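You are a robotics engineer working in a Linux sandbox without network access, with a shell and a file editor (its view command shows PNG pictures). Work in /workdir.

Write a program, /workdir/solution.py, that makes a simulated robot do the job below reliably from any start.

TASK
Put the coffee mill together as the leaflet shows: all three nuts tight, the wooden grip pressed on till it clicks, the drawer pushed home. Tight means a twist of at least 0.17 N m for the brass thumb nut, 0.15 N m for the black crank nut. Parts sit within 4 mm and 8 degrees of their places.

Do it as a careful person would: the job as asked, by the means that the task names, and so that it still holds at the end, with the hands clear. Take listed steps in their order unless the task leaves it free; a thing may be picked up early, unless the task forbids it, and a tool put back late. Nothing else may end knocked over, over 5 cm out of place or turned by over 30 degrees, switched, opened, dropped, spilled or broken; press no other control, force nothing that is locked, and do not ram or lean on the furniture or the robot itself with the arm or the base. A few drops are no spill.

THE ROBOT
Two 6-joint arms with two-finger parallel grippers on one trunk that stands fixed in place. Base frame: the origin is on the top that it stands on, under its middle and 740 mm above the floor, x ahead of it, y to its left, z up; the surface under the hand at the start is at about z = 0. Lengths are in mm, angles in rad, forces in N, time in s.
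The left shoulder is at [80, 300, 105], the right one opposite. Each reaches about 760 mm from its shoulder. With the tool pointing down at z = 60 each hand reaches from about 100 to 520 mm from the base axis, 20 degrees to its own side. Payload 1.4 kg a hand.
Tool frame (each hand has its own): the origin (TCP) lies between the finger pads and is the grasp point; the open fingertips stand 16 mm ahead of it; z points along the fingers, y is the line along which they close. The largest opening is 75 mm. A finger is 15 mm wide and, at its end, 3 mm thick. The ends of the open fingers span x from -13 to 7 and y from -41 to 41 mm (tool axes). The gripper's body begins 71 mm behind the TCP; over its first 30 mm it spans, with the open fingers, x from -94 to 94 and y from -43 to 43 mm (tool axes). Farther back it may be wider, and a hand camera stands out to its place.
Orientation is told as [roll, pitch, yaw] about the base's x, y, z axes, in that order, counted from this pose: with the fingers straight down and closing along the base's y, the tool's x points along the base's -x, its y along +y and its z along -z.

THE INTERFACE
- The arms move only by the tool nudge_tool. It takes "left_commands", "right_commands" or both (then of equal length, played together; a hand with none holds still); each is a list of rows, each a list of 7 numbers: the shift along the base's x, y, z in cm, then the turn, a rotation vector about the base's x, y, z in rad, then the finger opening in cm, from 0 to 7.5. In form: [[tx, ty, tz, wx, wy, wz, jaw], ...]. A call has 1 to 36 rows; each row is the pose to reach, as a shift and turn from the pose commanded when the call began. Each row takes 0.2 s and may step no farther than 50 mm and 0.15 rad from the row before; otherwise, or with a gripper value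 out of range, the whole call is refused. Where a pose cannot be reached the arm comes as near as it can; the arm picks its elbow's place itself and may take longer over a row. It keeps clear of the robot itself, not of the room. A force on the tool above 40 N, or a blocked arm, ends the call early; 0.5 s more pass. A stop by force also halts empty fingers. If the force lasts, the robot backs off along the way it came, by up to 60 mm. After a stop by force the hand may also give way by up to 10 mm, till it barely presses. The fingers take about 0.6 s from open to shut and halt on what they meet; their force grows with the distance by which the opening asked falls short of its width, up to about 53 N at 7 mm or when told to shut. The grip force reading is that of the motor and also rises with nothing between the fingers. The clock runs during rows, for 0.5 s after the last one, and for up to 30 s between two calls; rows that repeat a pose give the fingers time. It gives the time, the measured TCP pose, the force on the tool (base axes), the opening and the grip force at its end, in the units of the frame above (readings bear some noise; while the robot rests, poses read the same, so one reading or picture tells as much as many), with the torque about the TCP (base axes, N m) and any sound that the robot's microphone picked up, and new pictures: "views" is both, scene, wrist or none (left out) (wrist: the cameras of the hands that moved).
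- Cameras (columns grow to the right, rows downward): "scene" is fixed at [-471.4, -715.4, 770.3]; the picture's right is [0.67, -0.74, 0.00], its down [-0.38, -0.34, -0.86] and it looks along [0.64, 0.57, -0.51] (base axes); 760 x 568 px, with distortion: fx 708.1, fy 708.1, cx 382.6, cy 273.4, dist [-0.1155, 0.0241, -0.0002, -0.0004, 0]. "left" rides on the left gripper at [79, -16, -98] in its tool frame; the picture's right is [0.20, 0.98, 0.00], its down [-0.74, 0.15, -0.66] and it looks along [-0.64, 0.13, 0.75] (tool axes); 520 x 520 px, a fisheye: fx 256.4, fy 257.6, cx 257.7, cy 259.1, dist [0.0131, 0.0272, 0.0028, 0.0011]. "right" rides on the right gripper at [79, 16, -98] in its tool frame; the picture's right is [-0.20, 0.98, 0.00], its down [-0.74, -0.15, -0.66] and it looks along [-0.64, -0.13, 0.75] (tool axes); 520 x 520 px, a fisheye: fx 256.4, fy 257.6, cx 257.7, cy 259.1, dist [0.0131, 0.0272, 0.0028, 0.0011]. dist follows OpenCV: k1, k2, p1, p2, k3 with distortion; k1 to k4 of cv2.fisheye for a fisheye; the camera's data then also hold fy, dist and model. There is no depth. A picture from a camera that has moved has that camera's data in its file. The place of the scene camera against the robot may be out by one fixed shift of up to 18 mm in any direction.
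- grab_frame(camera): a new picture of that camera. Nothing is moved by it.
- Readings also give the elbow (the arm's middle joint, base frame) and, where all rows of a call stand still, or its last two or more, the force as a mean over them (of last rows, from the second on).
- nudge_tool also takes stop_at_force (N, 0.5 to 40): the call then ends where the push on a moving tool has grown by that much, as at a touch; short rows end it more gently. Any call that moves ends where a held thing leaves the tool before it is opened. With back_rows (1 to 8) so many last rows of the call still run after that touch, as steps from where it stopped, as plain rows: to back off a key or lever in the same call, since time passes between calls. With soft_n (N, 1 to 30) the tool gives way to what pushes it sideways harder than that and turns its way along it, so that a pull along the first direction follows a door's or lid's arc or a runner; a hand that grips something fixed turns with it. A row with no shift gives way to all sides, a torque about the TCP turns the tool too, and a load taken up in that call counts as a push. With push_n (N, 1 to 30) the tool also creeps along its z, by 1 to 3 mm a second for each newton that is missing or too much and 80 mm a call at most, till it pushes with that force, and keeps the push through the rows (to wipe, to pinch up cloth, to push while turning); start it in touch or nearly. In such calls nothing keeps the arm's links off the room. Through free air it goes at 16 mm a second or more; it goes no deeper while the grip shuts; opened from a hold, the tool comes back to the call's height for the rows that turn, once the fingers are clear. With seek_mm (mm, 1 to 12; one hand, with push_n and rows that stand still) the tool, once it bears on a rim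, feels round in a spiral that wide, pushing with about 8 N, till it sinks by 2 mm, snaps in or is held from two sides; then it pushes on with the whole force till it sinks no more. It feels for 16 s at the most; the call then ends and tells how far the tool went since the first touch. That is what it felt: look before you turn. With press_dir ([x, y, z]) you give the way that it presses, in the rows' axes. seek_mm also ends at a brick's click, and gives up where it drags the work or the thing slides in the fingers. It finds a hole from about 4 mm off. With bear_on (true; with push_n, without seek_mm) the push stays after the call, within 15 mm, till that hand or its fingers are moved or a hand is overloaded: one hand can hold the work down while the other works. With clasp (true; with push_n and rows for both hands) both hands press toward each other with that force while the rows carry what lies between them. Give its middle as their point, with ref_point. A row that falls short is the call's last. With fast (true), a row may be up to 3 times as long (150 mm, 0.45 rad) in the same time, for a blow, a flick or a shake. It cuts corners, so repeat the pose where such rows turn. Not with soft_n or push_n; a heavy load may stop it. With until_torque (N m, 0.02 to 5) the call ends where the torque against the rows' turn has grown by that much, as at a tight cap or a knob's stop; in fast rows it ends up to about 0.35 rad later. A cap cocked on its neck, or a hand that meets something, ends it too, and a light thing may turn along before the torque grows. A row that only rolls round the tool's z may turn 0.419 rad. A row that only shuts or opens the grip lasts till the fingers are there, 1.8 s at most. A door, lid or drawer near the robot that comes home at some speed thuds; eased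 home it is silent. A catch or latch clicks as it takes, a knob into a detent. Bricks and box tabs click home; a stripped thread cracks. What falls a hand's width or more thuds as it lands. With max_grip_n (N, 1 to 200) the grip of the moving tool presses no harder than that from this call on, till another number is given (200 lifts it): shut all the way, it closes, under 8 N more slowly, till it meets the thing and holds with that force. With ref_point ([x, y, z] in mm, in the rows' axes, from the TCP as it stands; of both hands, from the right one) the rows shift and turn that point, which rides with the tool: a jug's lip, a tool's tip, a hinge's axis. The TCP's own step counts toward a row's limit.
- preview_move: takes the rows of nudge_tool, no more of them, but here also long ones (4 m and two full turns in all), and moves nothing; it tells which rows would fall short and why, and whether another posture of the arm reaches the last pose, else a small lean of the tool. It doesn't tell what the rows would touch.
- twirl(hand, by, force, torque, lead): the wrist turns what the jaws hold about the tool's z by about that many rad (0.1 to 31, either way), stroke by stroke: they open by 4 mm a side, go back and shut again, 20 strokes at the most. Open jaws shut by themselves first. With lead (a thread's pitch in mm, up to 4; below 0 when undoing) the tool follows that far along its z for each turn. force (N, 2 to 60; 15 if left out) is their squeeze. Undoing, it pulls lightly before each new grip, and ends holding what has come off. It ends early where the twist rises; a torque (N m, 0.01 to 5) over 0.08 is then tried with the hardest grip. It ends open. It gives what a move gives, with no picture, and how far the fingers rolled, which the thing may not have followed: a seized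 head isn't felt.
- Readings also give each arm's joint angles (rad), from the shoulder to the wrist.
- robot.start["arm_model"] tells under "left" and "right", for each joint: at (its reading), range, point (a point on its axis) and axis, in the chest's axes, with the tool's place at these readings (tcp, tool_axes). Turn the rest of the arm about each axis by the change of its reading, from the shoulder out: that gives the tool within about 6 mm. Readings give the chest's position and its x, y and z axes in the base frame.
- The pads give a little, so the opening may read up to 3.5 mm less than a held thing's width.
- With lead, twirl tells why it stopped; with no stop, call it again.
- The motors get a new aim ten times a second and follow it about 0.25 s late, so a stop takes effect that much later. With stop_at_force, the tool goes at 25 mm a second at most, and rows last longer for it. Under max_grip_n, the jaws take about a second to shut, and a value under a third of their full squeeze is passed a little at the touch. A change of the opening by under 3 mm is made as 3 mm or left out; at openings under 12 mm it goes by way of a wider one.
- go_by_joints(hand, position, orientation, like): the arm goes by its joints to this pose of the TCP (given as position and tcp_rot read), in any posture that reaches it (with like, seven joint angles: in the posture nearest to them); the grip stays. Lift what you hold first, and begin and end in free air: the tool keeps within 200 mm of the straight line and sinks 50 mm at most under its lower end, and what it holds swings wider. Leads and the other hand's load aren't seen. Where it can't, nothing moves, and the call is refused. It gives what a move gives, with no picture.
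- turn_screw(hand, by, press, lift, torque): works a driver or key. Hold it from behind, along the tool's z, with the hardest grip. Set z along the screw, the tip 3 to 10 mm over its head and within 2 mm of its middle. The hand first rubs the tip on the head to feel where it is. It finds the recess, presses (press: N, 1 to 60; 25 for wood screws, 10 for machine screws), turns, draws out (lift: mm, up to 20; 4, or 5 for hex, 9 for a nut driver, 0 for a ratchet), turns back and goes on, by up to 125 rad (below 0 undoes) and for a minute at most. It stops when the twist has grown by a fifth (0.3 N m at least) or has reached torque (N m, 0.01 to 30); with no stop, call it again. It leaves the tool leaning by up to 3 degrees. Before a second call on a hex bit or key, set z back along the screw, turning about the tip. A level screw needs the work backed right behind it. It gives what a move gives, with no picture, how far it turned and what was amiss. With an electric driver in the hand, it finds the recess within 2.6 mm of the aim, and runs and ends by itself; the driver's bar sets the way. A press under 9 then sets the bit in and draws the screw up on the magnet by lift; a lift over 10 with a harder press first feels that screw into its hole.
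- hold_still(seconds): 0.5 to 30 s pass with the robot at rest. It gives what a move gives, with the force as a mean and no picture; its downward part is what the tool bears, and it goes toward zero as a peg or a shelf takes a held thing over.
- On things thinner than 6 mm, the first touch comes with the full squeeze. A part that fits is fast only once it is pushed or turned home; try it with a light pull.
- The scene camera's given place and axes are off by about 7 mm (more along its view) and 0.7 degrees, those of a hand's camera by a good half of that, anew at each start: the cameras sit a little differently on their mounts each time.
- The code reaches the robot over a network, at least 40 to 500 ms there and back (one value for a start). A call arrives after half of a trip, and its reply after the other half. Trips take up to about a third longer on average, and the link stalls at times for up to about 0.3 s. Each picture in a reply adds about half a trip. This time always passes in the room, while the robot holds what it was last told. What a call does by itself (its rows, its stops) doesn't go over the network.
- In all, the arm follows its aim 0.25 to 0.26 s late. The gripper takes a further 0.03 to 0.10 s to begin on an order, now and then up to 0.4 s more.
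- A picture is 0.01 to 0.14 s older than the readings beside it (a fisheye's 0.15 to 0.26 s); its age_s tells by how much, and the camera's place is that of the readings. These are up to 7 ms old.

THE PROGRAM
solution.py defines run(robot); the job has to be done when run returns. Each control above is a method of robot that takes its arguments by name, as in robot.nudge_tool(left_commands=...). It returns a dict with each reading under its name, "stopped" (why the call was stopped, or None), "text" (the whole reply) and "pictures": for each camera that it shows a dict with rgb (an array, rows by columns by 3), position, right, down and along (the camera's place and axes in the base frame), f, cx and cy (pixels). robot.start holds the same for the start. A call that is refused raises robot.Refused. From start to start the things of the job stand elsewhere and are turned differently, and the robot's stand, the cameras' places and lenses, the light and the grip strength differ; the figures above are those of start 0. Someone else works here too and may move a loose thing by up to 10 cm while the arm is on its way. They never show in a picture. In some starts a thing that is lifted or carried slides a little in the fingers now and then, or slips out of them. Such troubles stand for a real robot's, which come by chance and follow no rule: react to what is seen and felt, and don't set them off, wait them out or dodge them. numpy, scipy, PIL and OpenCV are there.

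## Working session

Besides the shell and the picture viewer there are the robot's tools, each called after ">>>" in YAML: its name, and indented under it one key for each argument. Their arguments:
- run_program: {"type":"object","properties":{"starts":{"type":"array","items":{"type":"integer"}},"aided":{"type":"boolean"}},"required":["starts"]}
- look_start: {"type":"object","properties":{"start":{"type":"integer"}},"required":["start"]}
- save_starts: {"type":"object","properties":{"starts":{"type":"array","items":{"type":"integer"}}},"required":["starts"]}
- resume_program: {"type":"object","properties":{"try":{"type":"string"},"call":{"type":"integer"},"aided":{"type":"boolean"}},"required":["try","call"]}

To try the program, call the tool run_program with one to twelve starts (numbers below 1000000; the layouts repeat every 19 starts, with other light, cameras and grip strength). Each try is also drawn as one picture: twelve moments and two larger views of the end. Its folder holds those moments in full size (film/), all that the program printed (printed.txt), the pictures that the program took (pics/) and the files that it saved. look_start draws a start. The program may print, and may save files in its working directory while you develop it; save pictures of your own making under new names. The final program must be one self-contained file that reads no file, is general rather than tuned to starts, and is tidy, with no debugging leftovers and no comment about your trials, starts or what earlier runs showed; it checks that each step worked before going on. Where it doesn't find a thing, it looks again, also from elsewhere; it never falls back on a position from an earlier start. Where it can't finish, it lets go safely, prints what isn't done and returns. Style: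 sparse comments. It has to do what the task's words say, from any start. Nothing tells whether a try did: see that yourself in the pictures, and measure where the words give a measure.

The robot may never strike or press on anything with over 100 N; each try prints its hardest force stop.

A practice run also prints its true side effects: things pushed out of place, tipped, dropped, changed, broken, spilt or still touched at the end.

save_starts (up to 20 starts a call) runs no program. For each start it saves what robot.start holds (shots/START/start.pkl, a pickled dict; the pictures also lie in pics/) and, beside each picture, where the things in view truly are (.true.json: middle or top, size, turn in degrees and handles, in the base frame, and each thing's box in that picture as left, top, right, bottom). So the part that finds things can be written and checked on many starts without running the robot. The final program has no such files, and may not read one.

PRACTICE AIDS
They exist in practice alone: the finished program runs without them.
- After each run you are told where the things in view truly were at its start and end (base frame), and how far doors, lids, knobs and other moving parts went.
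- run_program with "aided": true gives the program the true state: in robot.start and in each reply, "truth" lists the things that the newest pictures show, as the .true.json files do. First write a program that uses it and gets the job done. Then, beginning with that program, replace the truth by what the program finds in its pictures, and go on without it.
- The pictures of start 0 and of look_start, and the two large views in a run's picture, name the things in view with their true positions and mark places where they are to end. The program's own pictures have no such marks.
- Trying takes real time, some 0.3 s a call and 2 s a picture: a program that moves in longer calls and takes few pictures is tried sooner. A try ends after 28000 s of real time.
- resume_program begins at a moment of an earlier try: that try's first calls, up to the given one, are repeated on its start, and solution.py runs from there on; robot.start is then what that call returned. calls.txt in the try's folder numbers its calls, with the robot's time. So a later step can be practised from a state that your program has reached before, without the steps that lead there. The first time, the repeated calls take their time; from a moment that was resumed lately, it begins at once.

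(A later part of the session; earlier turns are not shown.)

```bash
cd /workdir/dev; cat parts.py world.py
```

```text
def loft(*sections):
    corners = [[(x, y, z) for x in (far, near) for y in (inner, outer)] for z, far, near, inner, outer in sections]
    return Shape(*(Hull(a + b) for a, b in zip(corners, corners[1:])))


def stepped(bore, neck, step, radius, height):
    return Shape(Lathe([(bore, 0), (neck, 0), (neck, step), (radius, step), (radius, height), (bore, height)]))


FINGER = loft((13.5, -2.05, 7.87, -0.59, 2.27), (10.8, -7.0, 6.96, -0.43, 3.37), (-11.85, -29.2, 6.96, 0.89, 7.38),
              (-54.1, -66.1, 6.96, 3.36, 24.9), (-62.0, -74.1, 6.96, 3.82, 24.9))
STUDS = [vec(47, 47, 0), vec(-47, -47, 0)]
TOP = 83.9
BOARD = 8.0

SHAPES = dict(
    board=Shape(box(-120, 120, -100, 100, 0, BOARD)),
    leaflet=Shape(Hull([(x, y + d, z) for x in (-210, 210) for y, z in ((-96.5, 0), (37, 265)) for d in (0, 3)]),
                  box(-210, 210, -95, 96.5, 0, 2)),
    dish=Shape(Lathe([(0, 0), (18, 0), (26, 20), (23.5, 20), (17, 4), (0, 4)]),
               Lathe([(17.5 * np.sin(a), 22 - 17.5 * np.cos(a)) for a in np.linspace(0, np.pi, 13)])),
    body=Shape(
        box(-66.7, 66.7, -66.7, 66.7, 0, 11.9), box(-57.2, -29.2, -57.2, 57.2, 11, 73.4),
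        box(29.2, 57.2, -57.2, 57.2, 11, 73.4), box(-56, 56, -56.6, 56.6, 50.6, 73.4), box(-56, 56, 49, 56.6, 11, 72),
        box(-64.9, 64.9, -64.9, 64.9, 72.4, TOP), tube(23.1, 25.7, TOP, 87.6), tube(15.2, 15.25, TOP, TOP + 0.05),
        *(tube(0, 2.85, TOP - 1, 96, s) for s in STUDS)),
    ring=Shape(Lathe([(14.6, 0), (21.7, 0), (21.7, 16), (18.3, 16)])),
    spindle=Shape(
        Lathe([(0, 0), (3, 0), (3, 13.8), (5, 13.8), (13.2, 23), (13.2, 24), (5.4, 42.2), (4.9, 42.2), (4.9, 88.3), (0, 88.3)]),
        box(-3.25, 3.25, -3.25, 3.25, 87.3, 98.5), tube(0, 2.9, 97.5, 110.2)),
    cup=Shape(tube(14.8, 17.9, BOARD, 33)),
    hopper=Shape(
        Lathe([(26.8, 0), (29.75, 0), (29.75, 16.8), (24.15, 21.7), (29.2, 34.8), (30.4, 52.1), (27.65, 52.1),
               (26.7, 34.8), (18.3, 21.7), (26.8, 15.8)]), tube(8.35, 11.8, 46, 50.1),
        *(s for g in (-1, 1) for s in (box(g * 28, g * 60.5, -8.8, 8.8, 0.6, 4.7), box(g * 11, g * 28.6, -2.8, 2.8, 46, 49.3),
                                       tube(3.6, 10.9, 0.6, 4.7, (g * 66.5, 0, 0))))),
    nut=stepped(3.1, 7.15, 7.1, 12.2, 18.5),
    bush=stepped(5.1, 7.95, 8.65, 11.95, 16.5),
    cover=Shape(Lathe([(12.8, 0), (30.4, 0), (30.4, 3.25), (17.7, 3.25), (17.7, 12.6), (12.8, 12.6)])),
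    crank=Shape(
        box(-10, -3.25, -10, 10, 0, 12.2), box(3.25, 10, -10, 10, 0, 12.2), box(-10, 10, -10, -3.25, 0, 12.2),
        box(-10, 10, 3.25, 10, 0, 12.2), box(9, 81, -5.7, 5.7, 4.5, 9), tube(0, 8.9, 4.1, 11, (85.2, 0, 0)),
        tube(0, 3.95, 10, 28.2, (85.2, 0, 0))),
    washer=Shape(tube(4.2, 10.75, 0, 2.8)),
    cap=Shape(Lathe([(0, 12), (3.1, 12), (3.1, 0), (7.8, 0), (7.8, 10.8), (14, 10.8), (14, 19.9), (12.6, 21.6),
                     (9.3, 23.1), (0, 23.6)])),
    grip=Shape(Lathe([(0, 18), (4.4, 18), (4.4, 0), (8.75, 0), (9.6, 6.5), (13.2, 17), (14.4, 24.5), (13.6, 29.5),
                      (11.3, 33), (7.5, 35.2), (0, 35.8)])),
    drawer=Shape(
        box(-27.7, -24.4, -1, 95.5, 0.5, 36.8), box(24.4, 27.7, -1, 95.5, 0.5, 36.8), box(-27.7, 27.7, 92.2, 95.5, 0.5, 36.8),
        box(-27.7, 27.7, -1, 2.5, 0.5, 36.8), box(-27.7, 27.7, -1, 95.5, 0.5, 3.8), box(-37.7, 37.7, -7.1, 0, 0, 45.75),
        Lathe([(0, 0), (3, 0), (3, 11.7), (8.75, 11.7), (8.75, 19.5), (0, 19.5)], (0, -7.1, 22.5), rx(np.pi / 2))))


def block(x0, x1, y0, y1, z0, z1):
    return pose(p=((x0 + x1) / 2, (y0 + y1) / 2, (z0 + z1) / 2)), vec(x1 - x0, y1 - y0, z1 - z0) / 2, -1


def post(radius, z0, z1, x=0, y=0, bore=None):
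    wall = radius if bore is None else (radius - bore) / 2
    return pose(p=(x, y, (z0 + z1) / 2)), vec(wall, 1e3, (z1 - z0) / 2), radius - wall


BULK = dict(
    board=[block(-120, 120, -100, 100, 0, BOARD)],
    leaflet=[(pose(rx(-0.467), (0, -27, 132)), vec(212, 5, 150), -1), block(-210, 210, -97, 97, 0, 3)],
    dish=[post(27, 0, 21), post(18, 0, 40)],
    pegs=[post(5, 0, 20, -85, 55), block(45, 55, 47, 73, 0, 13), block(80, 90, -16, 16, 0, 16)],
    body=[block(-67.5, 67.5, -67.5, 67.5, 0, 12), block(-58, 58, -58, 58, 0, TOP), block(-65, 65, -65, 65, 72, TOP),
          post(26, TOP, 88), *(post(3, TOP, 97, *s[:2]) for s in STUDS)],
    ring=[post(22, 0, 16)], spindle=[post(13.5, 0, 35), post(5, 0, 88), post(4, 0, 111)], cup=[post(18, 0, 33)],
    hopper=[post(30.5, 0, 49.5), post(30.5, 40, 52, bore=27.5), block(-77.5, 77.5, -10, 10, 0, 5)],
    nut=[post(7.5, 0, 8), post(12.5, 7, 19)], bush=[post(8, 0, 9), post(12, 8.5, 17)],
    cover=[post(30.5, 0, 3.5), post(18, 0, 13)],
    crank=[block(-10, 10, -10, 10, 0, 12), block(0, 85, -6, 6, 4, 9), post(9, 4, 11, 85), post(4, 4, 29, 85)],
    washer=[post(11, 0, 3)], cap=[post(8, 0, 11), post(14, 11, 24)], grip=[post(10, 0, 10), post(14.5, 10, 36)],
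    drawer=[block(-28, -24, 0, 96, 0, 37), block(24, 28, 0, 96, 0, 37), block(-28, 28, 20, 96, 0, 37), block(-28, 28, 0, 96, 0, 4),
            block(-38, 38, -7, 0, 0, 46), block(-3, 3, -19, 0, 19, 25.5), block(-9, 9, -26.6, -18.8, 13, 31.3),
            block(-38, -30, -7, 5, 30, 47), block(30, 38, -7, 5, 30, 47)])

# Each part's seat on the mill: its height; and above that, where the part is clear of the mill,
# where it has to be lined up, and where it is let go.
Seat = namedtuple('Seat', 'height way gates short')
SEATS = dict(
    ring=Seat(83.9, 4, [4], 0), spindle=Seat(62, 38, [9], 0), hopper=Seat(83.5, 89, [44, 23, 12], 0), nut=Seat(88.7, 8, [8.3], 5.8),
    bush=Seat(125.8, 47, [47, 25, 9.5], 3), cover=Seat(135.6, 37, [6.5], 0), crank=Seat(150.3, 22, [22], 10),
    washer=Seat(162.5, 10, [10], 3.5), cap=Seat(165.2, 8, [7.8], 5.2), grip=Seat(11, 17, [17], 8), drawer=Seat(12, 93, [93], 40))
CRANK_ARM = 85.2

LABELS = dict(ring='ring burr', spindle='spindle', hopper='hopper', nut='thumb nut', bush='bush', cover='cover', crank='crank',
              washer='washer', cap='crank nut', grip='wooden grip', drawer='drawer', body='mill', dish='dish')


def kind(name):
    return name.rstrip('12')


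@lru_cache(None)
def load_balls(name):
    """Small balls along a carried thing's edges."""
    shape = SHAPES[name]
    P = np.vstack([shape.corners, shape.all_edges(vec(0, 0, 900), 6)[0]])
    P = P[np.unique(np.rint(P / (6 + shape.radius / 8)), axis=0, return_index=True)[1]]
    return np.c_[P, np.full(len(P), 1.5)]


def placed(bulk, T):
    return [(T @ U, half, round_) for U, half, round_ in bulk]


class Obstacles:
    """Blocks, posts and tubes, with the clearance that they leave to a set of balls."""

    def __init__(self, items):
        self.items = list(items)
        frames = np.array([inv(U) for U, _, _ in self.items])
        self.R, self.t = frames[:, :3, :3], frames[:, :3, 3]
        self.half = np.array([h for _, h, _ in self.items])
        self.round = np.array([r for _, _, r in self.items])

    def distances(self, P, pick=slice(None)):
        L = np.abs(P @ self.R[pick].transpose(0, 2, 1) + self.t[pick, None])
        radius = self.round[pick]
        k = radius >= 0
        L[k, :, 0] = np.abs(np.hypot(L[k, :, 0], L[k, :, 1]) - radius[k, None])
        L -= self.half[pick, None]
        return np.linalg.norm(np.maximum(L, 0), axis=2) + np.minimum(L.max(2), 0)

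    def clearance(self, balls, enough=40.0):
        low, high = balls[:, :3].min(0), balls[:, :3].max(0)
        reach = np.linalg.norm(high - low) / 2 + balls[:, 3].max() + enough
        near = self.distances(((low + high) / 2)[None])[:, 0] < reach
        return (self.distances(balls[:, :3], near) - balls[:, 3]).min(initial=enough)
class World:
    """Where the things are."""

    def __init__(self, boards):
        self.boards = sorted(boards, key=lambda T: T[1, 3])
        self.things, self.fitted, self.perched = {}, {}, set()
        self.home, self.bases = None, BASES
        self.cup = self.boards[1] @ pose(p=(5, -50, BOARD))

    def region(self):
        return (40, self.boards[0][1, 3] - 330), (540, self.boards[1][1, 3] + 230)

    def holders(self, name):
        return dict(spindle=[self.cup], washer=[self.boards[0] @ pose(p=(85, 0, 16))]).get(name, [])

    def without(self, name):
        other = World(self.boards)
        other.things, other.home = {n: T for n, T in self.things.items() if n != name}, self.home
        return other

    def fixed(self):
        """The table and the boards come first."""
        return [block(-400, 1000, -900, 900, -60, 0), *(item for T in self.boards for item in placed(BULK['board'], T)),
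                post(60, 0, 100), (pose(ry(-0.336), (-88, 0, 340)), vec(32, 32, 280), -1), *placed(BULK['pegs'], self.boards[0]),
                *placed(BULK['cup'], self.boards[1] @ pose(p=(5, -50, 0))), *self.bases]

    def bulk(self, *without):
        return [item for name, T in self.things.items() if name not in without for item in placed(BULK[kind(name)], T)]

    def taken(self, name):
        bases = [post(75, 0, 200, *shoulder(side)[:2]) for side in ('left', 'right')]
        cup = [] if name == 'spindle' else placed(BULK['cup'], self.boards[1] @ pose(p=(5, -50, 0)))
        return Obstacles(self.bulk(name) + bases + cup + [post(70, 0, 300, 0, 0)])

    def support(self, P):
        height = np.zeros(P.shape[:-1])
        for T in self.boards:
            height[(np.abs(apply(inv(T), P)[..., :2]) < [124, 104]).all(-1)] = BOARD
        if self.home is not None:
            height[(np.abs(apply(inv(self.things['body']), P)[..., :2]) < 62).all(-1)] = TOP
        return np.where((np.abs(apply(inv(self.boards[0]), P)[..., :2] - [85, 0]) < [5, 12]).all(-1), 16, height)

    def leeway(self, name, T):
        """How far a thing found near T may be off it; it may lean where the ground under it is uneven."""
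        under = self.support(apply(T, SHAPES[name].corners))
        if name == 'crank' or T[2, 3] > TOP + 3 or np.ptp(under) > 0 and name not in ('body', 'leaflet', 'washer'):
            return vec(5, 5, 3, 0.15, 0.15, 0.15)
        return vec(5, 5, 0.8, 0.03, 0.03, 0.15) * (1 if SHAPES[name].radius < 70 else vec(3, 3, 1, 0.2, 0.2, 1))

    def grounded(self, name, T):
        """T, lifted out of the ground if it is sunk in a little."""
        corners = apply(T, SHAPES[kind(name)].corners)
        sunk = self.support(corners) - corners[:, 2]
        return shifted(T, UP * sunk[sunk < 3.5].max(initial=0))

    def set_down(self, name, T):
        """Notes where a loose thing lies; a round one gets its y axis level."""
        if not LOOKS[kind(name)][2]:
            T = pose(rz(np.arctan2(T[1, 2], T[0, 2])) @ ry(tilt_of(T)), T[:3, 3])
        self.things[name] = self.grounded(name, T)

    def put_mill(self, T):
        self.things['body'] = T
        for name, seat in self.fitted.items():
            self.things[name] = T @ seat

    def mark_fitted(self, name, T):
        self.fitted[name], self.things[name] = inv(self.things['body']) @ T, T

    def turn_crank(self, angle, keep=0.0):
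        """Notes a turn of the crank, and keeps only a share of its lean and shift off the spindle."""
        seat = self.fitted['crank']
        level = pose(rz(heading_of(seat)) @ ry(0.02), UP * SEATS['crank'].height)
        step = pose(rz(angle)) @ moved(level, keep * change(level, seat)) @ inv(seat)
        for name in {'crank', 'grip'} & set(self.fitted):
            self.mark_fitted(name, self.things['body'] @ step @ self.fitted[name])

    def update(self, poses):
        self.put_mill(poses['body'])
        for name, T in poses.items():
            if name in self.fitted:
                self.mark_fitted(name, T)
            else:
                self.things[name] = T

    def shows(self, name):
        return dict(ring='hopper', bush='cover', washer='cap').get(name) not in self.fitted
```

```bash
cd /workdir/dev; cat plan.py handle.py
```

```text
Grasp = namedtuple('Grasp', 'pose width cost tilt')
Plan = namedtuple('Plan', 'arm grasp pick place cost')

# Where a part is taken: the point between the pads, its width there, and the headings of the hand (degrees).
HOLDS = dict(
    ring=[((0, 0, 11), 43.4, [0])], spindle=[((0, 0, 68), 9.8, [0]), ((0, 0, 80), 9.8, [0])],
    hopper=[((0, 0, 47), 60.4, range(0, 180, 15))], nut=[((0, 0, 14), 24.3, [0])], bush=[((0, 0, 14), 23.9, [0])],
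    cover=[((0, 0, 10.5), 35.4, [0])], washer=[((0, 0, 1.4), 21.5, [0])], cap=[((0, 0, 15.3), 28, [0])],
    grip=[((0, 0, 24), 28.8, [0])], crank=[((0, 0, 8), 20, [0, 180]), ((0, 0, 10), 20, [0, 180])],
    drawer=[((0, 16, 26), 55.4, [90, 270]), ((0, 22, 26), 55.4, [90, 270]), ((0, -2.3, 36.5), 9.6, [0, 180])])
HOLDS_UPSIDE_DOWN = dict(
    HOLDS, nut=[((0, 0, 9.5), 24.3, [0])], bush=[((0, 0, 8.3), 23.9, [0])], cap=[((0, 0, 14.5), 28, [0])],
    ring=[((0, 0, 7), 43.4, [0])], cover=[((0, 0, 2), 60.8, [0])], hopper=[((0, 0, 10), 59.5, [0])])


@lru_cache(None)
def grasps(name, tilts=range(-50, 71, 10), depths=(4, 8, 11)):
    found, own = [], Obstacles(BULK[name])
    for tilt in tilts:
        for point, width, headings in (HOLDS_UPSIDE_DOWN if abs(tilt) > 110 else HOLDS)[name]:
            for heading in headings:
                R = hand_frame(np.radians(heading), np.radians(tilt))
                for depth in depths:
                    across = depth / 7 if abs(tilt) > 110 else np.clip(-1 + depth * tilt / 150, -1.5, 2)
                    G = pose(R, point - R @ vec(across, 0, depth))
                    if own.clearance(carry(G, hand_balls(opened(width)))) > -1:
                        found.append(Grasp(G, width, min(abs(tilt) / 40, 1.8) ** 2 + (depth / 11) ** 2, tilt))
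    return sorted(found, key=lambda g: g.cost)


def rough_grasps(name, start):
    """Holds across a part's middle from any side: good enough to lift it out of a tight place."""
    shape, found = SHAPES[name], []
    for yaw in np.arange(12) * np.pi / 6:
        for tilt in (0, 0.45, -0.45):
            R = start[:3, :3].T @ hand_frame(yaw, tilt)
            across = (shape.corners - shape.middle) @ R[:, 1]
            point = shape.middle + R[:, 1] * (across.max() + across.min()) / 2
            found += [Grasp(pose(R, point - depth * R[:, 2]), np.ptp(across), np.ptp(across) / 4, None) for depth in (8, 11)]
    return sorted((g for g in found if g.width < 62), key=lambda g: g.cost)


def opened(width, room=7):
    return min(width + min(2 * room, width), 75)


def strain(arm, T, gaps, obstacles, least=1.0):
    """A cost for having the hand at T, or None where it cannot be."""
    q = arm.solve(T)
    if margin(q) < 0.05 or any(np.abs(q - barred).max() < 0.13 for barred in arm.barred):
        return None
    balls = np.vstack([hand_balls(gap, arm.palm) for gap in gaps])
    clear = obstacles.clearance(carry(T, balls), least + 11)
    own = arm.body_clearance(q, balls, obstacles) if clear > least else 0
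    if own < 8:
        return None
    tight = 0.5 * np.exp((least - clear) / 2.5) + 2 * np.exp((8 - own) / 6) + np.exp((0.05 - margin(q)) / 0.08)
    return tight + 0.08 * q[5] ** 2 + 0.1 * q[4] ** 2


def total(costs):
    """The sum of costs that are worked out one by one; None as soon as one is."""
    result = 0
    for cost in costs:
        if cost is None:
            return None
        result += cost
    return result


def backed(T, by):
    return T @ pose(p=(0, 0, -by))


def turned(T, angle, centre):
    return moved(T, vec(0, 0, 0, 0, 0, angle), centre)


def cheapest(options, cost):
    rated = [(c, k) for k, c in enumerate(map(cost, options)) if c is not None]
    return (min(rated)[0], options[min(rated)[1]]) if rated else (None, None)


def spun(name, T, G, step=10):
    """T @ G for all turns about its z that leave the part as it is."""
    return [T @ pose(rz(turn)) @ G for turn in np.radians(np.arange(0, 360, LOOKS[name][2] or step))]


def pick_cost(arm, T, width, obstacles):
    if T[2, 2] > -0.55 or abs(T[2, 1]) > 0.25:
        return None
    gap, far = opened(width), np.linalg.norm(T[:2, 3] - shoulder(arm.side)[:2])
    stages = [(T, [gap, width], 1.0), (backed(T, 18), [gap], 2), (backed(T, 40), [gap], 4), (shifted(T, 45 * UP), [width], 3)]
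    cost = total(strain(arm, U, gaps, obstacles, least) for U, gaps, least in stages)
    if cost:
        sight = np.linspace(apply(backed(T, 40), arm.mount[:3, 3]), apply(T, (0, 0, -5)), 14)
        return cost + 20 * T[2, 1] ** 2 + (max(far - 380, 0) / 130) ** 2 + 3 * (obstacles.distances(sight).min() < 3)


def best_pick(arm, name, start, grasp, obstacles):
    if start is None:
        return 0, None
    return cheapest(spun(name, start, grasp.pose), lambda T: pick_cost(arm, T, grasp.width, obstacles))


def place_cost(arm, T, width, obstacles, way):
    """`way` leads from the part's seat out into free air."""
    gap = opened(width, 4)
    stages = [(T, [width, gap], 0.6), (shifted(T, way), [width], 3), (shifted(T, way / 2), [width], 1.5),
              (shifted(T, 30 * UP), [gap], 1.5)]
    return total(strain(arm, U, gaps, obstacles, least) for U, gaps, least in stages)


def span(arm, T, centre, width, obstacles, limit=-3.4):
    """How far toward the limit the hand can turn from T about the upright through a point."""
    angles = np.linspace(0, limit, int(abs(limit) / 0.2) + 2)
    for angle, further in zip(angles, angles[1:]):
        if strain(arm, turned(T, further, centre), [width, opened(width)], obstacles, 2) is None:
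            return abs(angle)
    return abs(limit)


def plan_carry(arms, name, start, choices, ends, cost, obstacles):
    """The cheapest way to take a part from its start (None: from anywhere) to one of ends(grasp), or None."""
    best = None
    for grasp in choices:
        for arm in arms:
            if best and grasp.cost > best.cost - 0.6:
                return best
            pick, at = best_pick(arm, name, start, grasp, obstacles)
            if pick is None or best and grasp.cost + pick > best.cost - 0.3:
                continue
            place, to = cheapest(ends(grasp), lambda T: cost(arm, T, grasp))
            if place is not None and (best is None or grasp.cost + pick + place < best.cost):
                best = Plan(arm, grasp, at, to, grasp.cost + pick + place)
    return best


def plan_strokes(arms, name, seat, obstacles):
    """The hold on a nut from which the hand can turn it farthest clockwise: a plan whose cost is that angle."""
    best = Plan(None, None, None, None, 0)
    for grasp in grasps(name, range(10, 50, 5), (8,)):
        for arm in arms:
            poses = spun(name, seat, grasp.pose)
            free = [total(strain(arm, shifted(T, UP * up), [grasp.width, opened(grasp.width)], obstacles, 2) for up in (0, 7))
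                    is not None for T in poses]
            for k, T in enumerate(poses):
                steps = next((n for n in range(19) if not free[k - n]), 19) - 1
                if np.radians(10 * steps) > best.cost * 1.1 and place_cost(arm, T, opened(grasp.width), obstacles, 35 * UP):
                    best = Plan(arm, grasp, None, T, np.radians(10 * steps))
    return best


def set_on(name, T, grasp, spot):
    """The hand's pose T, shifted so that the held part stands on the spot."""
    part = T @ inv(grasp)
    return shifted(T, spot - [*apply(part, SHAPES[name].middle)[:2], apply(part, SHAPES[name].corners)[:, 2].min()])


def look_poses(arm, point, obstacles, far=165.0, tilts=(0, 15, 30, 45), angles=(8, 24)):
    """Joint readings from which the hand's camera sees a point clear of the fingers, easiest first."""
    found = []
    outward = np.arctan2(*(point - shoulder(arm.side))[1::-1])
    for reach in (far, far + 40, far + 90):
        for tilt in tilts:
            for swing in (0, -30, 30, -60, 60, -95, 95):
                for angle in angles:
                    R = hand_frame(outward + np.radians(swing), np.radians(tilt))
                    T = pose(R, point - R @ (arm.mount[:3, 3] + reach * ry(-np.radians(angle))[:, 2]))
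                    cost, eye = strain(arm, T, [75], obstacles, 14), apply(T, arm.mount[:3, 3])
                    if cost is not None:
                        hidden = obstacles.distances(np.linspace(point + unit(eye - point) * 25, eye, 16)).min() < 6
                        found.append((cost + (reach - far) / 60 + (tilt + angle - tilts[1] - angles[0]) ** 2 / 2500 + 3 * hidden, arm.solve(T), eye))
    return sorted(found, key=lambda f: f[0])
SIDE_TILT = dict(cap=96)
TOUCH = np.zeros(3)


class Handler(Lookout):
    """Takes things up, stands them up and passes them from one hand to the other by way of the table."""

    def go(self, arm, T, **free):
        arm.travel(arm.solve(T), self.airspace(arm), look=True)
        return self.observe(arm, search=bool(arm.held), **free)

    def go_to_mill(self, arm, T, **free):
        score = self.go(arm, T, boards=False, **free).score['body']
        #D note('at mill', score)
        if score is not None and score < 0.15:
            raise Trouble('the mill is no longer where it was seen')

    def pick(self, name, plan):
        arm, world, width, sort = self.use(plan.arm), self.world, plan.grasp.width, kind(name)
        was = world.things[name]
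        leeway = {name: np.minimum(world.leeway(sort, was) / 2, [3, 3, 2, 0.04, 0.04, 0.1])}
        world.perched.discard(name)
        arm.jaw = min(width + 36, 75)
        view, score = self.go(arm, backed(plan.pick, 40), **leeway)
        if score[name] is not None and score[name] < 0.35:
            guesses = [shifted(was, rz(2.4 * k)[:, 0] * 3.5 * k ** 0.5) for k in range(16)]
            world.things[name] = best_guess([view], sort, guesses, leeway[name])[1]
            view, score = self.observe(arm, **leeway)
        if score[name] is not None and score[name] < 0.27:
            raise Trouble(f'the {LABELS[sort]} is no longer where it was seen')
        T = shifted(plan.pick, middle(name, world.things[name]) - middle(name, was))
        if LOOKS[sort][2]:
            T = world.grounded(name, world.things[name]) @ inv(was) @ plan.pick
        T = shifted(T, 0.7 * UP)
        arm.jaw = opened(width)
        arm.line(backed(T, 18))
        if arm.slide(T, 4, stop_at_force=14) and apart(arm.tool, T)[0] > 5:
            raise Trouble(f'the fingers met something on their way to the {LABELS[sort]}')
        arm.settle(T, 2.0, 2)
        arm.set_jaw(0, 60, look=True)
        #D note('gripped', name, arm.gap, width, change(T, arm.tool))
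        if not (width - 4.5 if plan.grasp.tilt is not None else 2) < arm.gap < width + 2.5:
            raise Trouble(f'the {LABELS[sort]} was missed')
        self.observe(arm, **leeway)
        part = min(spun(sort, world.things.pop(name), np.eye(4), 2), key=lambda U: apart(U @ plan.grasp.pose, arm.tool)[1])
        grasp = inv(part) @ arm.tool
        arm.hold(name, grasp @ pose(p=(0, apply(inv(grasp), plan.grasp.pose[:3, 3])[1], 0)))
        #D note('in hand', change(inv(plan.grasp.pose), inv(arm.grasp)), apply(inv(arm.tool) @ part, plan.grasp.pose[:3, 3])[1])
        arm.line(shifted(arm.tool, UP * max(45, self.way_out(arm))), 8)
        return arm

    def way_out(self, arm):
        """How far the held part has to rise to be off the spindle or a stud."""
        sort, (x, y, z) = kind(arm.held), apply(inv(self.world.things['body']), arm.part[:3, 3])
        on_axis = sort in ('spindle', 'hopper', 'bush', 'cover', 'crank') and np.hypot(x, y) < 15
        return SEATS[sort].height + SEATS[sort].way + 14 - z if on_axis else 0

    def put_down(self, arm, T, spot):
        name = arm.held
        self.go(arm, shifted(T, 45 * UP))
        T = set_on(kind(name), T, arm.grasp, spot)
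        arm.line(shifted(T, 8 * UP), 8)
        arm.slide(shifted(T, -0.7 * UP), 2, push=TOUCH, stop_at_force=13)
        #D note('put down', name, change(T, arm.tool), np.degrees(tilt_of(arm.part)))
        if arm.tool[2, 3] > T[2, 3] + 9:
            raise Trouble(f'something lies where the {LABELS[kind(name)]} was to be put down')
        self.world.set_down(name, arm.part)
        arm.release(5)
        arm.line(shifted(arm.tool, 45 * UP), 8)

    def spots(self, name, near):
        """Level, open places on the boards and between them, the best first."""
        world, radius = self.world, min(SHAPES[kind(name)].radius, 40)
        grid = columns((150, world.boards[0][1, 3] - 90), (430, world.boards[1][1, 3] + 90), 15).reshape(-1, 3)
        grid[:, 2] = world.support(grid)
        around = grid[:, None] + (radius + 14) * np.array([rz(a)[:, 0] for a in np.arange(8) * np.pi / 4])
        grid = grid[np.ptp(world.support(around), axis=1) == 0]
        room = Obstacles(self.scene(name)).distances(grid + 12 * UP, slice(3, None)).min(0) - radius
        tall = Obstacles(world.bulk(name)).distances(grid + 70 * UP).min(0)
        cost = np.linalg.norm(grid - near, axis=1) / 200 + (55 / np.maximum(room, 1)) ** 2 + (90 / np.maximum(tall, 1)) ** 2
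        found = []
        for k in np.argsort(cost):
            if room[k] > 18 and all(np.linalg.norm(grid[k] - spot) > 55 for spot in found):
                found.append(grid[k])
        return found[:14]

    def stands(self, name, near):
        """Places where a part can stand upright and be taken again."""
        return [T[:3, 3] for T in self.world.holders(name)] or self.spots(name, near)

    def has_room(self, name, T):
        """Whether a part can lie at T, on level ground and clear of other things."""
        balls = carry(T, load_balls(kind(name)))
        return np.ptp(self.world.support(balls[:, :3])) == 0 and Obstacles(self.scene(name)[3:]).clearance(balls) > 14

    def plan_shift(self, name, start, rest, spot, endings):
        """A carry that leaves the part on the spot, resting at a tilt (degrees), handy for the next hand if it can."""
        sort, obstacles = kind(name), Obstacles(self.scene(name))
        righting = [(arm, grasp) for arm in self.arms for grasp in grasps(sort, (-50, 50), (11,))]

        def ends(grasp):
            level = grasp.tilt - np.sign(grasp.tilt) * rest
            tilts = {np.sign(level) * max(abs(level) - lean, 0) for lean in ((0, 7, 14) if abs(level) > 30 else (0,))}
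            return [set_on(sort, pose(hand_frame(yaw, np.radians(tilt))), grasp.pose, spot)
                    for tilt in tilts if -52 < tilt < 56 for yaw in np.arange(18) * np.pi / 9]

        def cost(arm, T, grasp):
            place, part = place_cost(arm, T, grasp.width, obstacles, 45 * UP), T @ inv(grasp.pose)
            if place and (LOOKS[sort][2] or rest > 30):
                picks = (best_pick(a, sort, part, g, obstacles)[0] for a, g, *_ in (endings if LOOKS[sort][2] else righting))
                place = self.has_room(name, part) and place + min([*filter(None, picks), 8])
            return place + ((np.degrees(tilt_of(part)) - rest) / 12) ** 2 if place else None

        choices = grasps(sort, range(-40, 51, 10) if LOOKS[sort][2] else range(-175, 180, 5), (8, 11))
        return plan_carry(self.arms, sort, start, choices, ends, cost, obstacles)

    def plan_lift_out(self, name, start, spot):
        sort, obstacles = kind(name), Obstacles(self.scene(name))

        def ends(grasp):
            return [set_on(sort, pose(rz(yaw)) @ start @ grasp.pose, grasp.pose, spot) for yaw in np.arange(12) * np.pi / 6]

        def cost(arm, T, grasp):
            return place_cost(arm, T, grasp.width, obstacles, 45 * UP) if self.has_room(name, T @ inv(grasp.pose)) else None

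        return plan_carry(self.arms, sort, start, rough_grasps(sort, start), ends, cost, obstacles)

    def shift(self, name, endings):
        """Carries a part one stage nearer to standing where it can be taken for one of the endings."""
        sort, start, obstacles = kind(name), self.world.things[name], Obstacles(self.scene(name))
        tilt, here = np.degrees(tilt_of(start)), middle(name, start)
        far = vec(330, here[1] / 2, 0)
        spots = self.stands(name, here)
        open_ground = [spot for spot in self.spots(name, far) if np.linalg.norm(spot - here) > 35]

        def handy(spot):
            stands = [flat(*spot[:2], yaw, spot[2]) for yaw in np.radians(np.arange(0, LOOKS[sort][2] or 1, 45))]
            return any(best_pick(arm, sort, T, grasp, obstacles)[0] for arm, grasp, *_ in endings for T in stands)

        def plans():
            if tilt < 125:
                yield from ((self.plan_shift(name, start, 0, spot, endings), spot) for spot in spots if handy(spot))
            if 30 < tilt < 125:
                yield from ((self.plan_shift(name, start, 0, spot, endings), spot) for spot in spots + self.stands(name, far)[:4] if not handy(spot))
            for rest in [SIDE_TILT.get(sort, 90), tilt] if tilt > 125 else [tilt]:
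                found = [(self.plan_shift(name, start, rest, spot, endings), spot) for spot in open_ground[:5]]
                yield from sorted((f for f in found if f[0]), key=lambda f: f[0].cost)
            yield from ((self.plan_lift_out(name, start, spot), spot) for spot in open_ground[:4])

        for plan, spot in plans():
            if plan:
                #D note('shift', name, tilt, '->', plan.arm.side, spot, plan.grasp.tilt, plan.cost, np.degrees(np.arccos(-plan.pick[2, 2])), np.degrees(np.arccos(-plan.place[2, 2])), np.degrees(tilt_of(plan.place @ inv(plan.grasp.pose))))
                return self.put_down(self.pick(name, plan), plan.place, spot)
        raise Trouble(f'the {LABELS[sort]} lies where it cannot be taken')

    def fetch(self, name, planner):
        """Takes a part up as planner(start) plans, once it lies so that there is such a plan."""
        for _ in range(7):
            plan = planner(self.locate(name))
            if plan:
                #D note('plan', name, plan.arm.side, plan.cost, np.degrees(np.arccos(-plan.pick[2, 2])), np.degrees(np.arccos(-plan.place[2, 2])), plan.grasp.pose[:3, 3])
                self.pick(name, plan)
                return plan
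            endings = filter(None, (planner(None, [arm], [grasp]) for arm in self.arms for grasp in grasps(kind(name))))
            endings = sorted(endings, key=lambda plan: plan.cost)
            if not endings:
                raise Trouble(f'no hand can bring the {LABELS[kind(name)]} to its place')
            self.shift(name, [plan for plan in endings[:8] if plan.cost < endings[0].cost + 4])
        raise Trouble(f'the {LABELS[kind(name)]} could not be stood up')

    def lay_aside(self, arm):
        """Puts down whatever the hand holds."""
        name, tilt = arm.held, np.degrees(tilt_of(pose(arm.grasp[:3, :3] @ DOWN)))
        sort, obstacles = kind(name), Obstacles(self.scene())
        self.use(arm)
        for spot in (spot + drop * UP for drop in (0, 3, 7) for spot in self.stands(name, arm.tool[:3, 3] * [1, 1, 0])):
            upright = [set_on(sort, pose(rz(yaw)) @ arm.grasp, arm.grasp, spot) for yaw in np.arange(18) * np.pi / 9]
            plain = [set_on(sort, pose(hand_frame(yaw, lean)), arm.grasp, spot) for yaw in np.arange(18) * np.pi / 9 for lean in (0.2, 0.6)]
            for ends in (upright, plain)[:1 + (tilt > 35)]:
                ends = [T for T in ends if self.world.holders(name) or self.has_room(name, T @ inv(arm.grasp))]
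                _, T = cheapest(ends, lambda T: place_cost(arm, T, arm.gap, obstacles, 45 * UP))
                if T is not None:
                    return self.put_down(arm, T, spot)
        raise Trouble(f'there is no place to put the {LABELS[sort]} down')
```

```bash
cd /workdir/dev; cat job.py | head -330
```

```text
PITCH = 1.0
MILL_GYRATION = 60.0
LET_GO_EARLY = ('washer', 'grip', 'drawer')
SEATED = vec(0.7, 0.7, 4, 0.05, 0.05, 0.05)
ASIDE = [np.zeros(3)] * 3 + [rz(2.4 * k)[:, 0] * (0.6 + 0.11 * k) for k in range(15)]
DRAWER_ASIDE = [(0, 0.8), (0, -0.6), (0, 2), (1.6, 0.5), (-1.6, 0.5), (0, -2), (3, 0), (-3, 0)]


class Job(Handler):
    watched = False
    clicked = False

    def park(self, arm):
        self.watched = False
        super().park(arm)

    def seat(self, name):
        T = pose(p=UP * SEATS[kind(name)].height)
        if name == 'grip':
            return self.world.things['crank'] @ shifted(T, (CRANK_ARM, 0, 0))
        if name == 'drawer':
            T = shifted(T, (0, -59.7, 0))
        if name == 'hopper':
            T = T @ pose(rz(np.pi / 4))
        if kind(name) == 'nut':
            T = shifted(T, STUDS[int(name[3]) - 1])
        return self.world.things['body'] @ T

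    def axes(self, name):
        """Two directions across a part's way onto its seat, and the one in which its height is counted."""
        return self.world.things['body'][:3, :3] @ rx(np.pi / 2) if name == 'drawer' else np.eye(3)

    def play(self, name):
        return {name: np.kron(np.eye(2), self.axes(name)) * SEATED}

    def offset(self, arm):
        """Where the held part is, counted from its seat."""
        return (arm.part[:3, 3] - self.seat(arm.held)[:3, 3]) @ self.axes(arm.held)

    def height(self, arm):
        return self.offset(arm)[2]

    def has_way(self, name, way):
        others = Obstacles(self.scene(name, 'body')[1:])
        return all(others.clearance(carry(shifted(self.seat(name), way * share), load_balls(name))) > 0 for share in (0.5, 0.75, 1))

    def planner(self, name, turns=(0,), extra=lambda arm, T, grasp, obstacles: 0):
        """A function that plans the carry of a part from a start to its seat."""
        sort, (_, way, _, short) = kind(name), SEATS[kind(name)]
        lowest, out = short * (name in LET_GO_EARLY), self.axes(name)[:, 2]

        def plan(start, arms=self.arms, choices=grasps(sort)):
            obstacles = Obstacles(self.scene(name))
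            goals = [shifted(self.seat(name) @ pose(rz(turn)), out * lowest) for turn in turns]
            if name == 'drawer' and not self.has_way(name, out * (way + 12)):
                return None

            def cost(arm, T, grasp):
                place = place_cost(arm, T, grasp.width, obstacles, out * (way + 14 - lowest))
                return place and total([place, extra(arm, T, grasp, obstacles)])

            return plan_carry(arms, sort, start, choices, lambda g: [T for goal in goals for T in spun(sort, goal, g.pose)], cost, obstacles)

        return plan

    def bring(self, name, **choice):
        """Fetches a part to just above its seat. Returns the arm, and the hand's pose for each height above it."""
        _, way, _, short = SEATS[kind(name)]
        lowest, out = short * (name in LET_GO_EARLY), self.axes(name)[:, 2]
        plan = self.fetch(name, self.planner(name, **choice))
        arm, spin = plan.arm, pose(rz(heading_of(inv(self.seat(name)) @ plan.place @ inv(plan.grasp.pose))))

        def aim(height):
            level = pose(arm.anchor[:3, :3], arm.anchor[:3, :3] @ arm.grasp[:3, :3].T @ arm.grasp[:3, 3])
            return shifted(self.seat(name) @ spin @ (arm.grasp if LOOKS[kind(name)][2] else level), out * height)

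        self.go_to_mill(arm, shifted(aim(way + 14), 25 * UP * (name == 'drawer')))
        point = self.seat(name)[:3, 3] + UP * (25 if name == 'drawer' else way + 6)
        self.watched = name != 'washer' and self.watch(arm, [arm.tool, aim(way / 2), aim(lowest)], point)
        if self.watched:
            self.cross_check(arm)
        return arm, aim

    def measure(self, arm, search=False, check=False):
        anchor = arm.anchor
        self.observe(arm, False, search)
        if self.watched and (check or arm.anchor is not anchor):
            self.cross_check(arm)
        #D note('   at', self.offset(arm), np.degrees(tilt_of(arm.part)), arm.get('contact_force'), [t[:4] for t in truth(self, TRUE[kind(arm.held)]) if t[0][2] > 60 or arm.held == 'drawer'])
        return self.offset(arm)

    def sink(self, arm, gate, floor):
        """Lowers the held part for as long as it follows, in short steps near the gate."""
        height = self.height(arm)
        while height > floor + 1:
            step = min(height - floor, 3.5 if height > gate - 4.5 else 12)
            stop = arm.slide(shifted(arm.tool, -step * UP), 2, push=TOUCH, stop_at_force=13)
            before, height = height, self.height(arm)
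            #D note('   sink', before, height, stop and 'STOP')
            if stop or before - height < 0.36 * step:
                break

    def pass_gate(self, arm, aim, gate):
        """Lowers the held part past a height at which it may be held up, trying again a little to the side if it is."""
        sort, off, bias, entered = kind(arm.held), self.offset(arm), np.zeros(3), False
        end, last, thread = SEATS[sort].short, gate == SEATS[sort].gates[-1], sort in ('nut', 'cap')
        floor = end - 0.7 if last else gate - 5.5
        proof = (gate - end) / 2 if gate - end < 5 else min(0.62 * (gate - end), 4.5 if last else 3.2)
        lean = np.zeros(3) if last else self.world.things['spindle'][:3, 2] * [1, 1, 0]
        centre = lean * (gate + 66) * (1 if np.linalg.norm(lean) > 0.03 else 0.3)
        for misses, aside in enumerate(centre + ASIDE):
            through = gate - max(proof - 0.15 * misses * (end == 0), 1.2)
            if off[2] < through and (not last or np.hypot(*off[:2]) < 3.5):
                return
            if off[2] > gate + 11:
                arm.slide(shifted(aim(gate + 5), aside), 4, look=True, push=TOUCH, stop_at_force=13)
                off = self.measure(arm)
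                if off[2] > gate + 11:
                    arm.line(shifted(arm.tool, 4 * UP), 4, look=True)
                    off = self.measure(arm, True)
                    continue
            entered = through <= off[2] < gate - 1.3 and not entered
            if entered:
                aside, via, goal = centre, [], max(off[2] - 3.5, floor)
            else:
                high, goal = max(off[2], gate + 3), gate - 2.5 - min(0.3 * misses, SHAPES[sort].radius / 20, 2)
                via = [shifted(arm.tool, (high - off[2]) * UP), *(shifted(aim(height), aside - bias) for height in (high, gate + 2))]
            arm.slide(shifted(aim(goal), aside - bias), 2, via, push=TOUCH, stop_at_force=13)
            #D note('   push on' if entered else '   peck', gate, (aside - bias)[:2], self.offset(arm), arm.reply['stopped'] and 'STOP')
            if self.height(arm) < (off[2] - 1.2 if entered else gate - 0.5):
                self.sink(arm, gate, floor)
            off = self.offset(arm)
            if last or off[2] >= through:
                off = self.measure(arm, off[2] >= through, thread or misses % 3 == 2)
                #D off[2] < through or note('   HELD UP')
            error = (off - aside) * [1, 1, 0]
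            bias = np.clip(bias + 0.5 * error * (np.linalg.norm(error) > 2), -2.5, 2.5)
        raise Trouble(f'the {LABELS[sort]} does not go down')

    def insert(self, arm, aim):
        for gate in SEATS[kind(arm.held)].gates:
            self.pass_gate(arm, aim, gate)

    def mark(self, name, T, height=0.0):
        """Notes that a part sits at a height above its seat, turned like T."""
        seat = self.seat(name)
        self.world.mark_fitted(name, shifted(seat @ pose(rz(heading_of(inv(seat) @ T))), self.axes(name)[:, 2] * height))

    def let_go(self, arm, height=0.0):
        name, T = arm.held, arm.part
        arm.release(4)
        self.leave(arm, name, T, height)

    def leave(self, arm, name, T, height=0.0):
        """Lifts the open hand off a part, and checks that the part sits at that height."""
        self.mark(name, T, height)
        arm.line(shifted(arm.tool, UP * 30), 7, look=True)
        if not self.is_on(name, height, self.observe(arm, False, **self.play(name))):
            raise Trouble(f'the {LABELS[kind(name)]} does not sit in its place')

    def is_on(self, name, height=0.0, sight=None):
        """Whether a part that was let go on its seat is seen there, from one side or another. If not, it counts as loose."""
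        world, views, near = self.world, [], self.nearest(self.seat(name)[:3, 3])
        if name not in world.fitted:
            return False
        for arm in (near, near, self.other(near)):
            sight = sight or self.look_at(arm, middle(name, world.things[name]), views, **self.play(name))
            T = world.things[name]
            off = change(self.seat(name), T)[:3] @ self.axes(name) - height * UP
            #D note('check', name, sight.score[name], off, np.degrees(tilt_of(T)), [t[:4] for t in truth(self, TRUE[kind(name)]) if t[0][2] > 60 or name == 'drawer'])
            self.mark(name, T, height)
            if (sight.score[name] or 0) > 0.28 and np.hypot(*off[:2]) < 3 and abs(off[2]) < 3.5 and tilt_of(T) < 0.13:
                return True
            views.append(sight.view)
            sight = None
        del world.fitted[name]
        guesses = [shifted(world.things[name], (up - height) * UP) for up in range(0, SEATS[kind(name)].way + 3, 3)]
        merit, T = best_guess(views, kind(name), guesses, [1.5, 1.5, 1.5, 0.06, 0.06, 0.06])
        if merit > 5:
            world.things[name] = T
            world.perched.add(name)
        return False

    def find_spindle(self):
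        """Looks from two sides how the spindle leans."""
        self.mark('spindle', self.world.things['spindle'])
        seat, views = self.world.things['spindle'], []
        for _ in range(2):
            views.append(self.look_at(self.nearest(seat[:3, 3]), apply(seat, (0, 0, 80)), views).view)
        leans = (0.045,) if 'hopper' in self.world.fitted else (0.05, 0.1)
        guesses = [seat] + [seat @ pose(rot(rz(way * np.pi / 5)[:, 0] * lean)) for lean in leans for way in range(10)]
        self.world.mark_fitted('spindle', best_guess(views, 'spindle', guesses, [0.4, 0.4, 0.5, 0.02, 0.02, 0.3])[1])
        #D note('spindle top', self.world.things['spindle'][:2, 2] * 110, [t[:4] for t in truth(self, 'burr spindle') + truth(self, 'mill body')]); show(views[-1], {'spindle': self.world.things['spindle']}, 'find')

    def put_on(self, name):
        if not self.is_on(name):
            if name in ('hopper', 'bush'):
                self.find_spindle()
            arm, aim = self.bring(name)
            self.insert(arm, aim)
            if name == 'bush':
                self.mark('spindle', self.world.things['spindle'])
            self.let_go(arm)

    def start_nut(self, name):
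        """Sets a nut on its thread and gives it a first turn."""
        short = SEATS[kind(name)].short

        def stroke(arm, T, grasp, obstacles):
            angle = abs(grasp.tilt) <= 50 and span(arm, shifted(T, short * UP), self.seat(name)[:3, 3], grasp.width, obstacles, -2.4)
            return 5 / angle if angle > 0.95 else None

        arm, aim = self.bring(name, extra=stroke)
        self.insert(arm, aim)
        self.use(arm)
        centre = self.seat(name)[:3, 3]
        angle = span(arm, aim(short), centre, arm.gap, self.obstacles(arm), -2.4)
        arm.swing(centre, -angle, 0.5, push=-2 * UP, until_torque=0.2)
        #D note('   first stroke', angle, arm.reply['stopped'], arm.part[:3, 3] - centre, arm.get('contact_force'))
        self.let_go(arm, short)

    def tighten(self, name, torque, plan):
        """Screws a nut down stroke by stroke, till two firm strokes in a row have met the torque."""
        arm, width, stroke, world = plan.arm, plan.grasp.width, plan.cost, self.world
        hold = inv(self.seat(name)) @ plan.place
        arm.jaw = opened(width)
        self.go_to_mill(arm, shifted(plan.place, 35 * UP), **{name: SEATED})
        height = np.clip(world.things[name][2, 3] - self.seat(name)[2, 3], 0, 7)
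        arm.line(shifted(self.seat(name) @ hold, (height + 10) * UP), look=True)
        self.observe(arm, False, **{name: SEATED * 0.5})
        centre, start, firm, met = self.seat(name)[:3, 3], self.seat(name) @ hold, False, 0
        #D note('tighten', name, arm.side, stroke, plan.grasp.tilt, height)
        arm.line(shifted(start, height * UP), 4)
        for _ in range(int(56 / stroke) + 8):
            arm.settle(shifted(start, height * UP), 2.0, 1)
            arm.set_jaw(0, 60 if firm else 15)
            if abs(arm.gap - width) > 4:
                raise Trouble(f'the fingers missed the {LABELS[kind(name)]}')
            if firm:
                stop = arm.swing(centre, -min(stroke, 1.1), step=0.028, until_torque=torque)
            else:
                stop = arm.swing(centre, -stroke, stroke / 2 / np.pi * PITCH + 0.6, until_torque=0.14)
            angle = wrap(heading_of(start @ inv(arm.tool)) - stroke / 2) + stroke / 2
            #D note('   turn', _, firm, stop and stop[:60], angle, (arm.tool @ inv(plan.grasp.pose))[:3, 3] - centre, arm.get('contact_force'), arm.get('torque')[2], arm.gap)
            arm.set_jaw(opened(width))
            met = met + 1 if firm and stop and 'torque' in stop else 0
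            if met == 2:
                return self.leave(arm, name, self.seat(name))
            #D if stop: arm.snap(); note('   true', [t[:4] for t in truth(self, TRUE[kind(name)]) + truth(self, 'mill crank') if t[0][2] > 60])
            firm, height = bool(stop), max(height - angle / 2 / np.pi * PITCH, 0)
            arm.trace([turned(shifted(start, height * UP), -a, centre) for a in np.linspace(angle, 0, int(abs(angle) / 0.11) + 2)[1:]])
        raise Trouble(f'the {LABELS[kind(name)]} does not come tight')

    def screw_on_nut(self, name):
        if not self.is_on(name, 3):
            self.start_nut(name)
        plan = plan_strokes(self.arms, 'nut', self.seat(name), Obstacles(self.scene(name)))
        if plan.cost < 0.5:
            raise Trouble('no hand can turn the thumb nut')
        self.use(plan.arm)
        self.tighten(name, 0.3, plan)

    def far_side(self):
        """The heading from the spindle toward the shoulder that is farther from it."""
        centre = self.seat('crank')[:3, 3]
        x, y, _ = shoulder(self.other(self.nearest(centre)).side) - centre
        return np.arctan2(y, x + 130)

    def put_on_crank(self):
        """Rests the crank on the spindle's square, and turns it till it drops on."""
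        if self.is_on('crank'):
            return
        centre, quarter = self.seat('crank')[:3, 3], 1.75

        def swing(arm, T, grasp, obstacles):
            if span(arm, shifted(T, 3 * UP), centre, grasp.width, obstacles, -quarter) == quarter:
                return 3 * wrap(heading_of(T @ inv(grasp.pose)) - quarter - self.far_side()) ** 2

        arm, aim = self.bring('crank', turns=np.arange(24) * np.pi / 12, extra=swing)
        self.insert(arm, aim)
        self.use(arm).swing(self.seat('crank')[:3, 3], -quarter, step=0.05, push_n=4, press_dir=[0, 0, -1])
        #D note('   swung', self.height(arm))
        arm.play([vec(0, 0, 1.5, 0, 0, 0)])
        self.sink(arm, 10, -0.7)
        if self.measure(arm)[2] > 5:
            raise Trouble("the crank does not drop onto the spindle's square")
        self.let_go(arm)

    def find_crank(self):
        """Looks which way the crank points."""
        world, centre, views = self.world, self.seat('crank')[:3, 3], []
        near = self.nearest(centre)
        for arm in (near, self.other(near), near):
            views.append(self.look_at(arm, centre + 10 * UP, views, far=200).view)
            world.turn_crank(0)
            crank = world.things['crank']
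            guesses = [turned(crank, angle, centre) for angle in np.arange(0, 2 * np.pi, 0.1)]
            merit, T = best_guess(views[-1:], 'crank', guesses, [0.7, 0.7, 0.7, 0.04, 0.04, 0.06])
            if merit > 1.2:
                return world.turn_crank(heading_of(T @ inv(crank)))
        raise Trouble('the crank was not seen on the spindle')

    def fork(self, arm, crank, obstacles):
        """The best pose for open fingers on both sides of the crank's end."""
        def cost(option):
            T, price = option
            return total([price, *(strain(arm, backed(T, by), [30], obstacles, 1.5) for by in (0, 45))])

        frames = [(hand_frame(np.pi + yaw, tilt), 3 * yaw ** 2 + 3 * (tilt - 1.2) ** 2)
                  for yaw in (0, -0.3, 0.3, -0.55, 0.55) for tilt in (0.7, 0.95, 1.2, 1.45)]
        _, best = cheapest([(backed(crank @ pose(R, (CRANK_ARM, 0, 11)), 2), price) for R, price in frames], cost)
        return best and best[0]

    def plan_cap(self):
        plans = []
        for arm in self.arms:
            T = self.fork(arm, self.world.things['crank'], Obstacles(self.scene()))
            if T is not None:
                obstacles = Obstacles(self.scene('cap') + arm.bulk(arm.solve(T), 30))
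                plans.append((plan_strokes([self.other(arm)], 'cap', self.seat('cap'), obstacles), arm, T))
        return max((p for p in plans if p[0].cost > 1.3), key=lambda p: p[0].cost, default=None)

    def screw_on_cap(self):
        world = self.world
        if not self.is_on('cap', 2.5):
            self.start_nut('cap')
        self.find_crank()
        found = self.plan_cap()
        if found is None:
            self.turn_crank(self.far_side())
```

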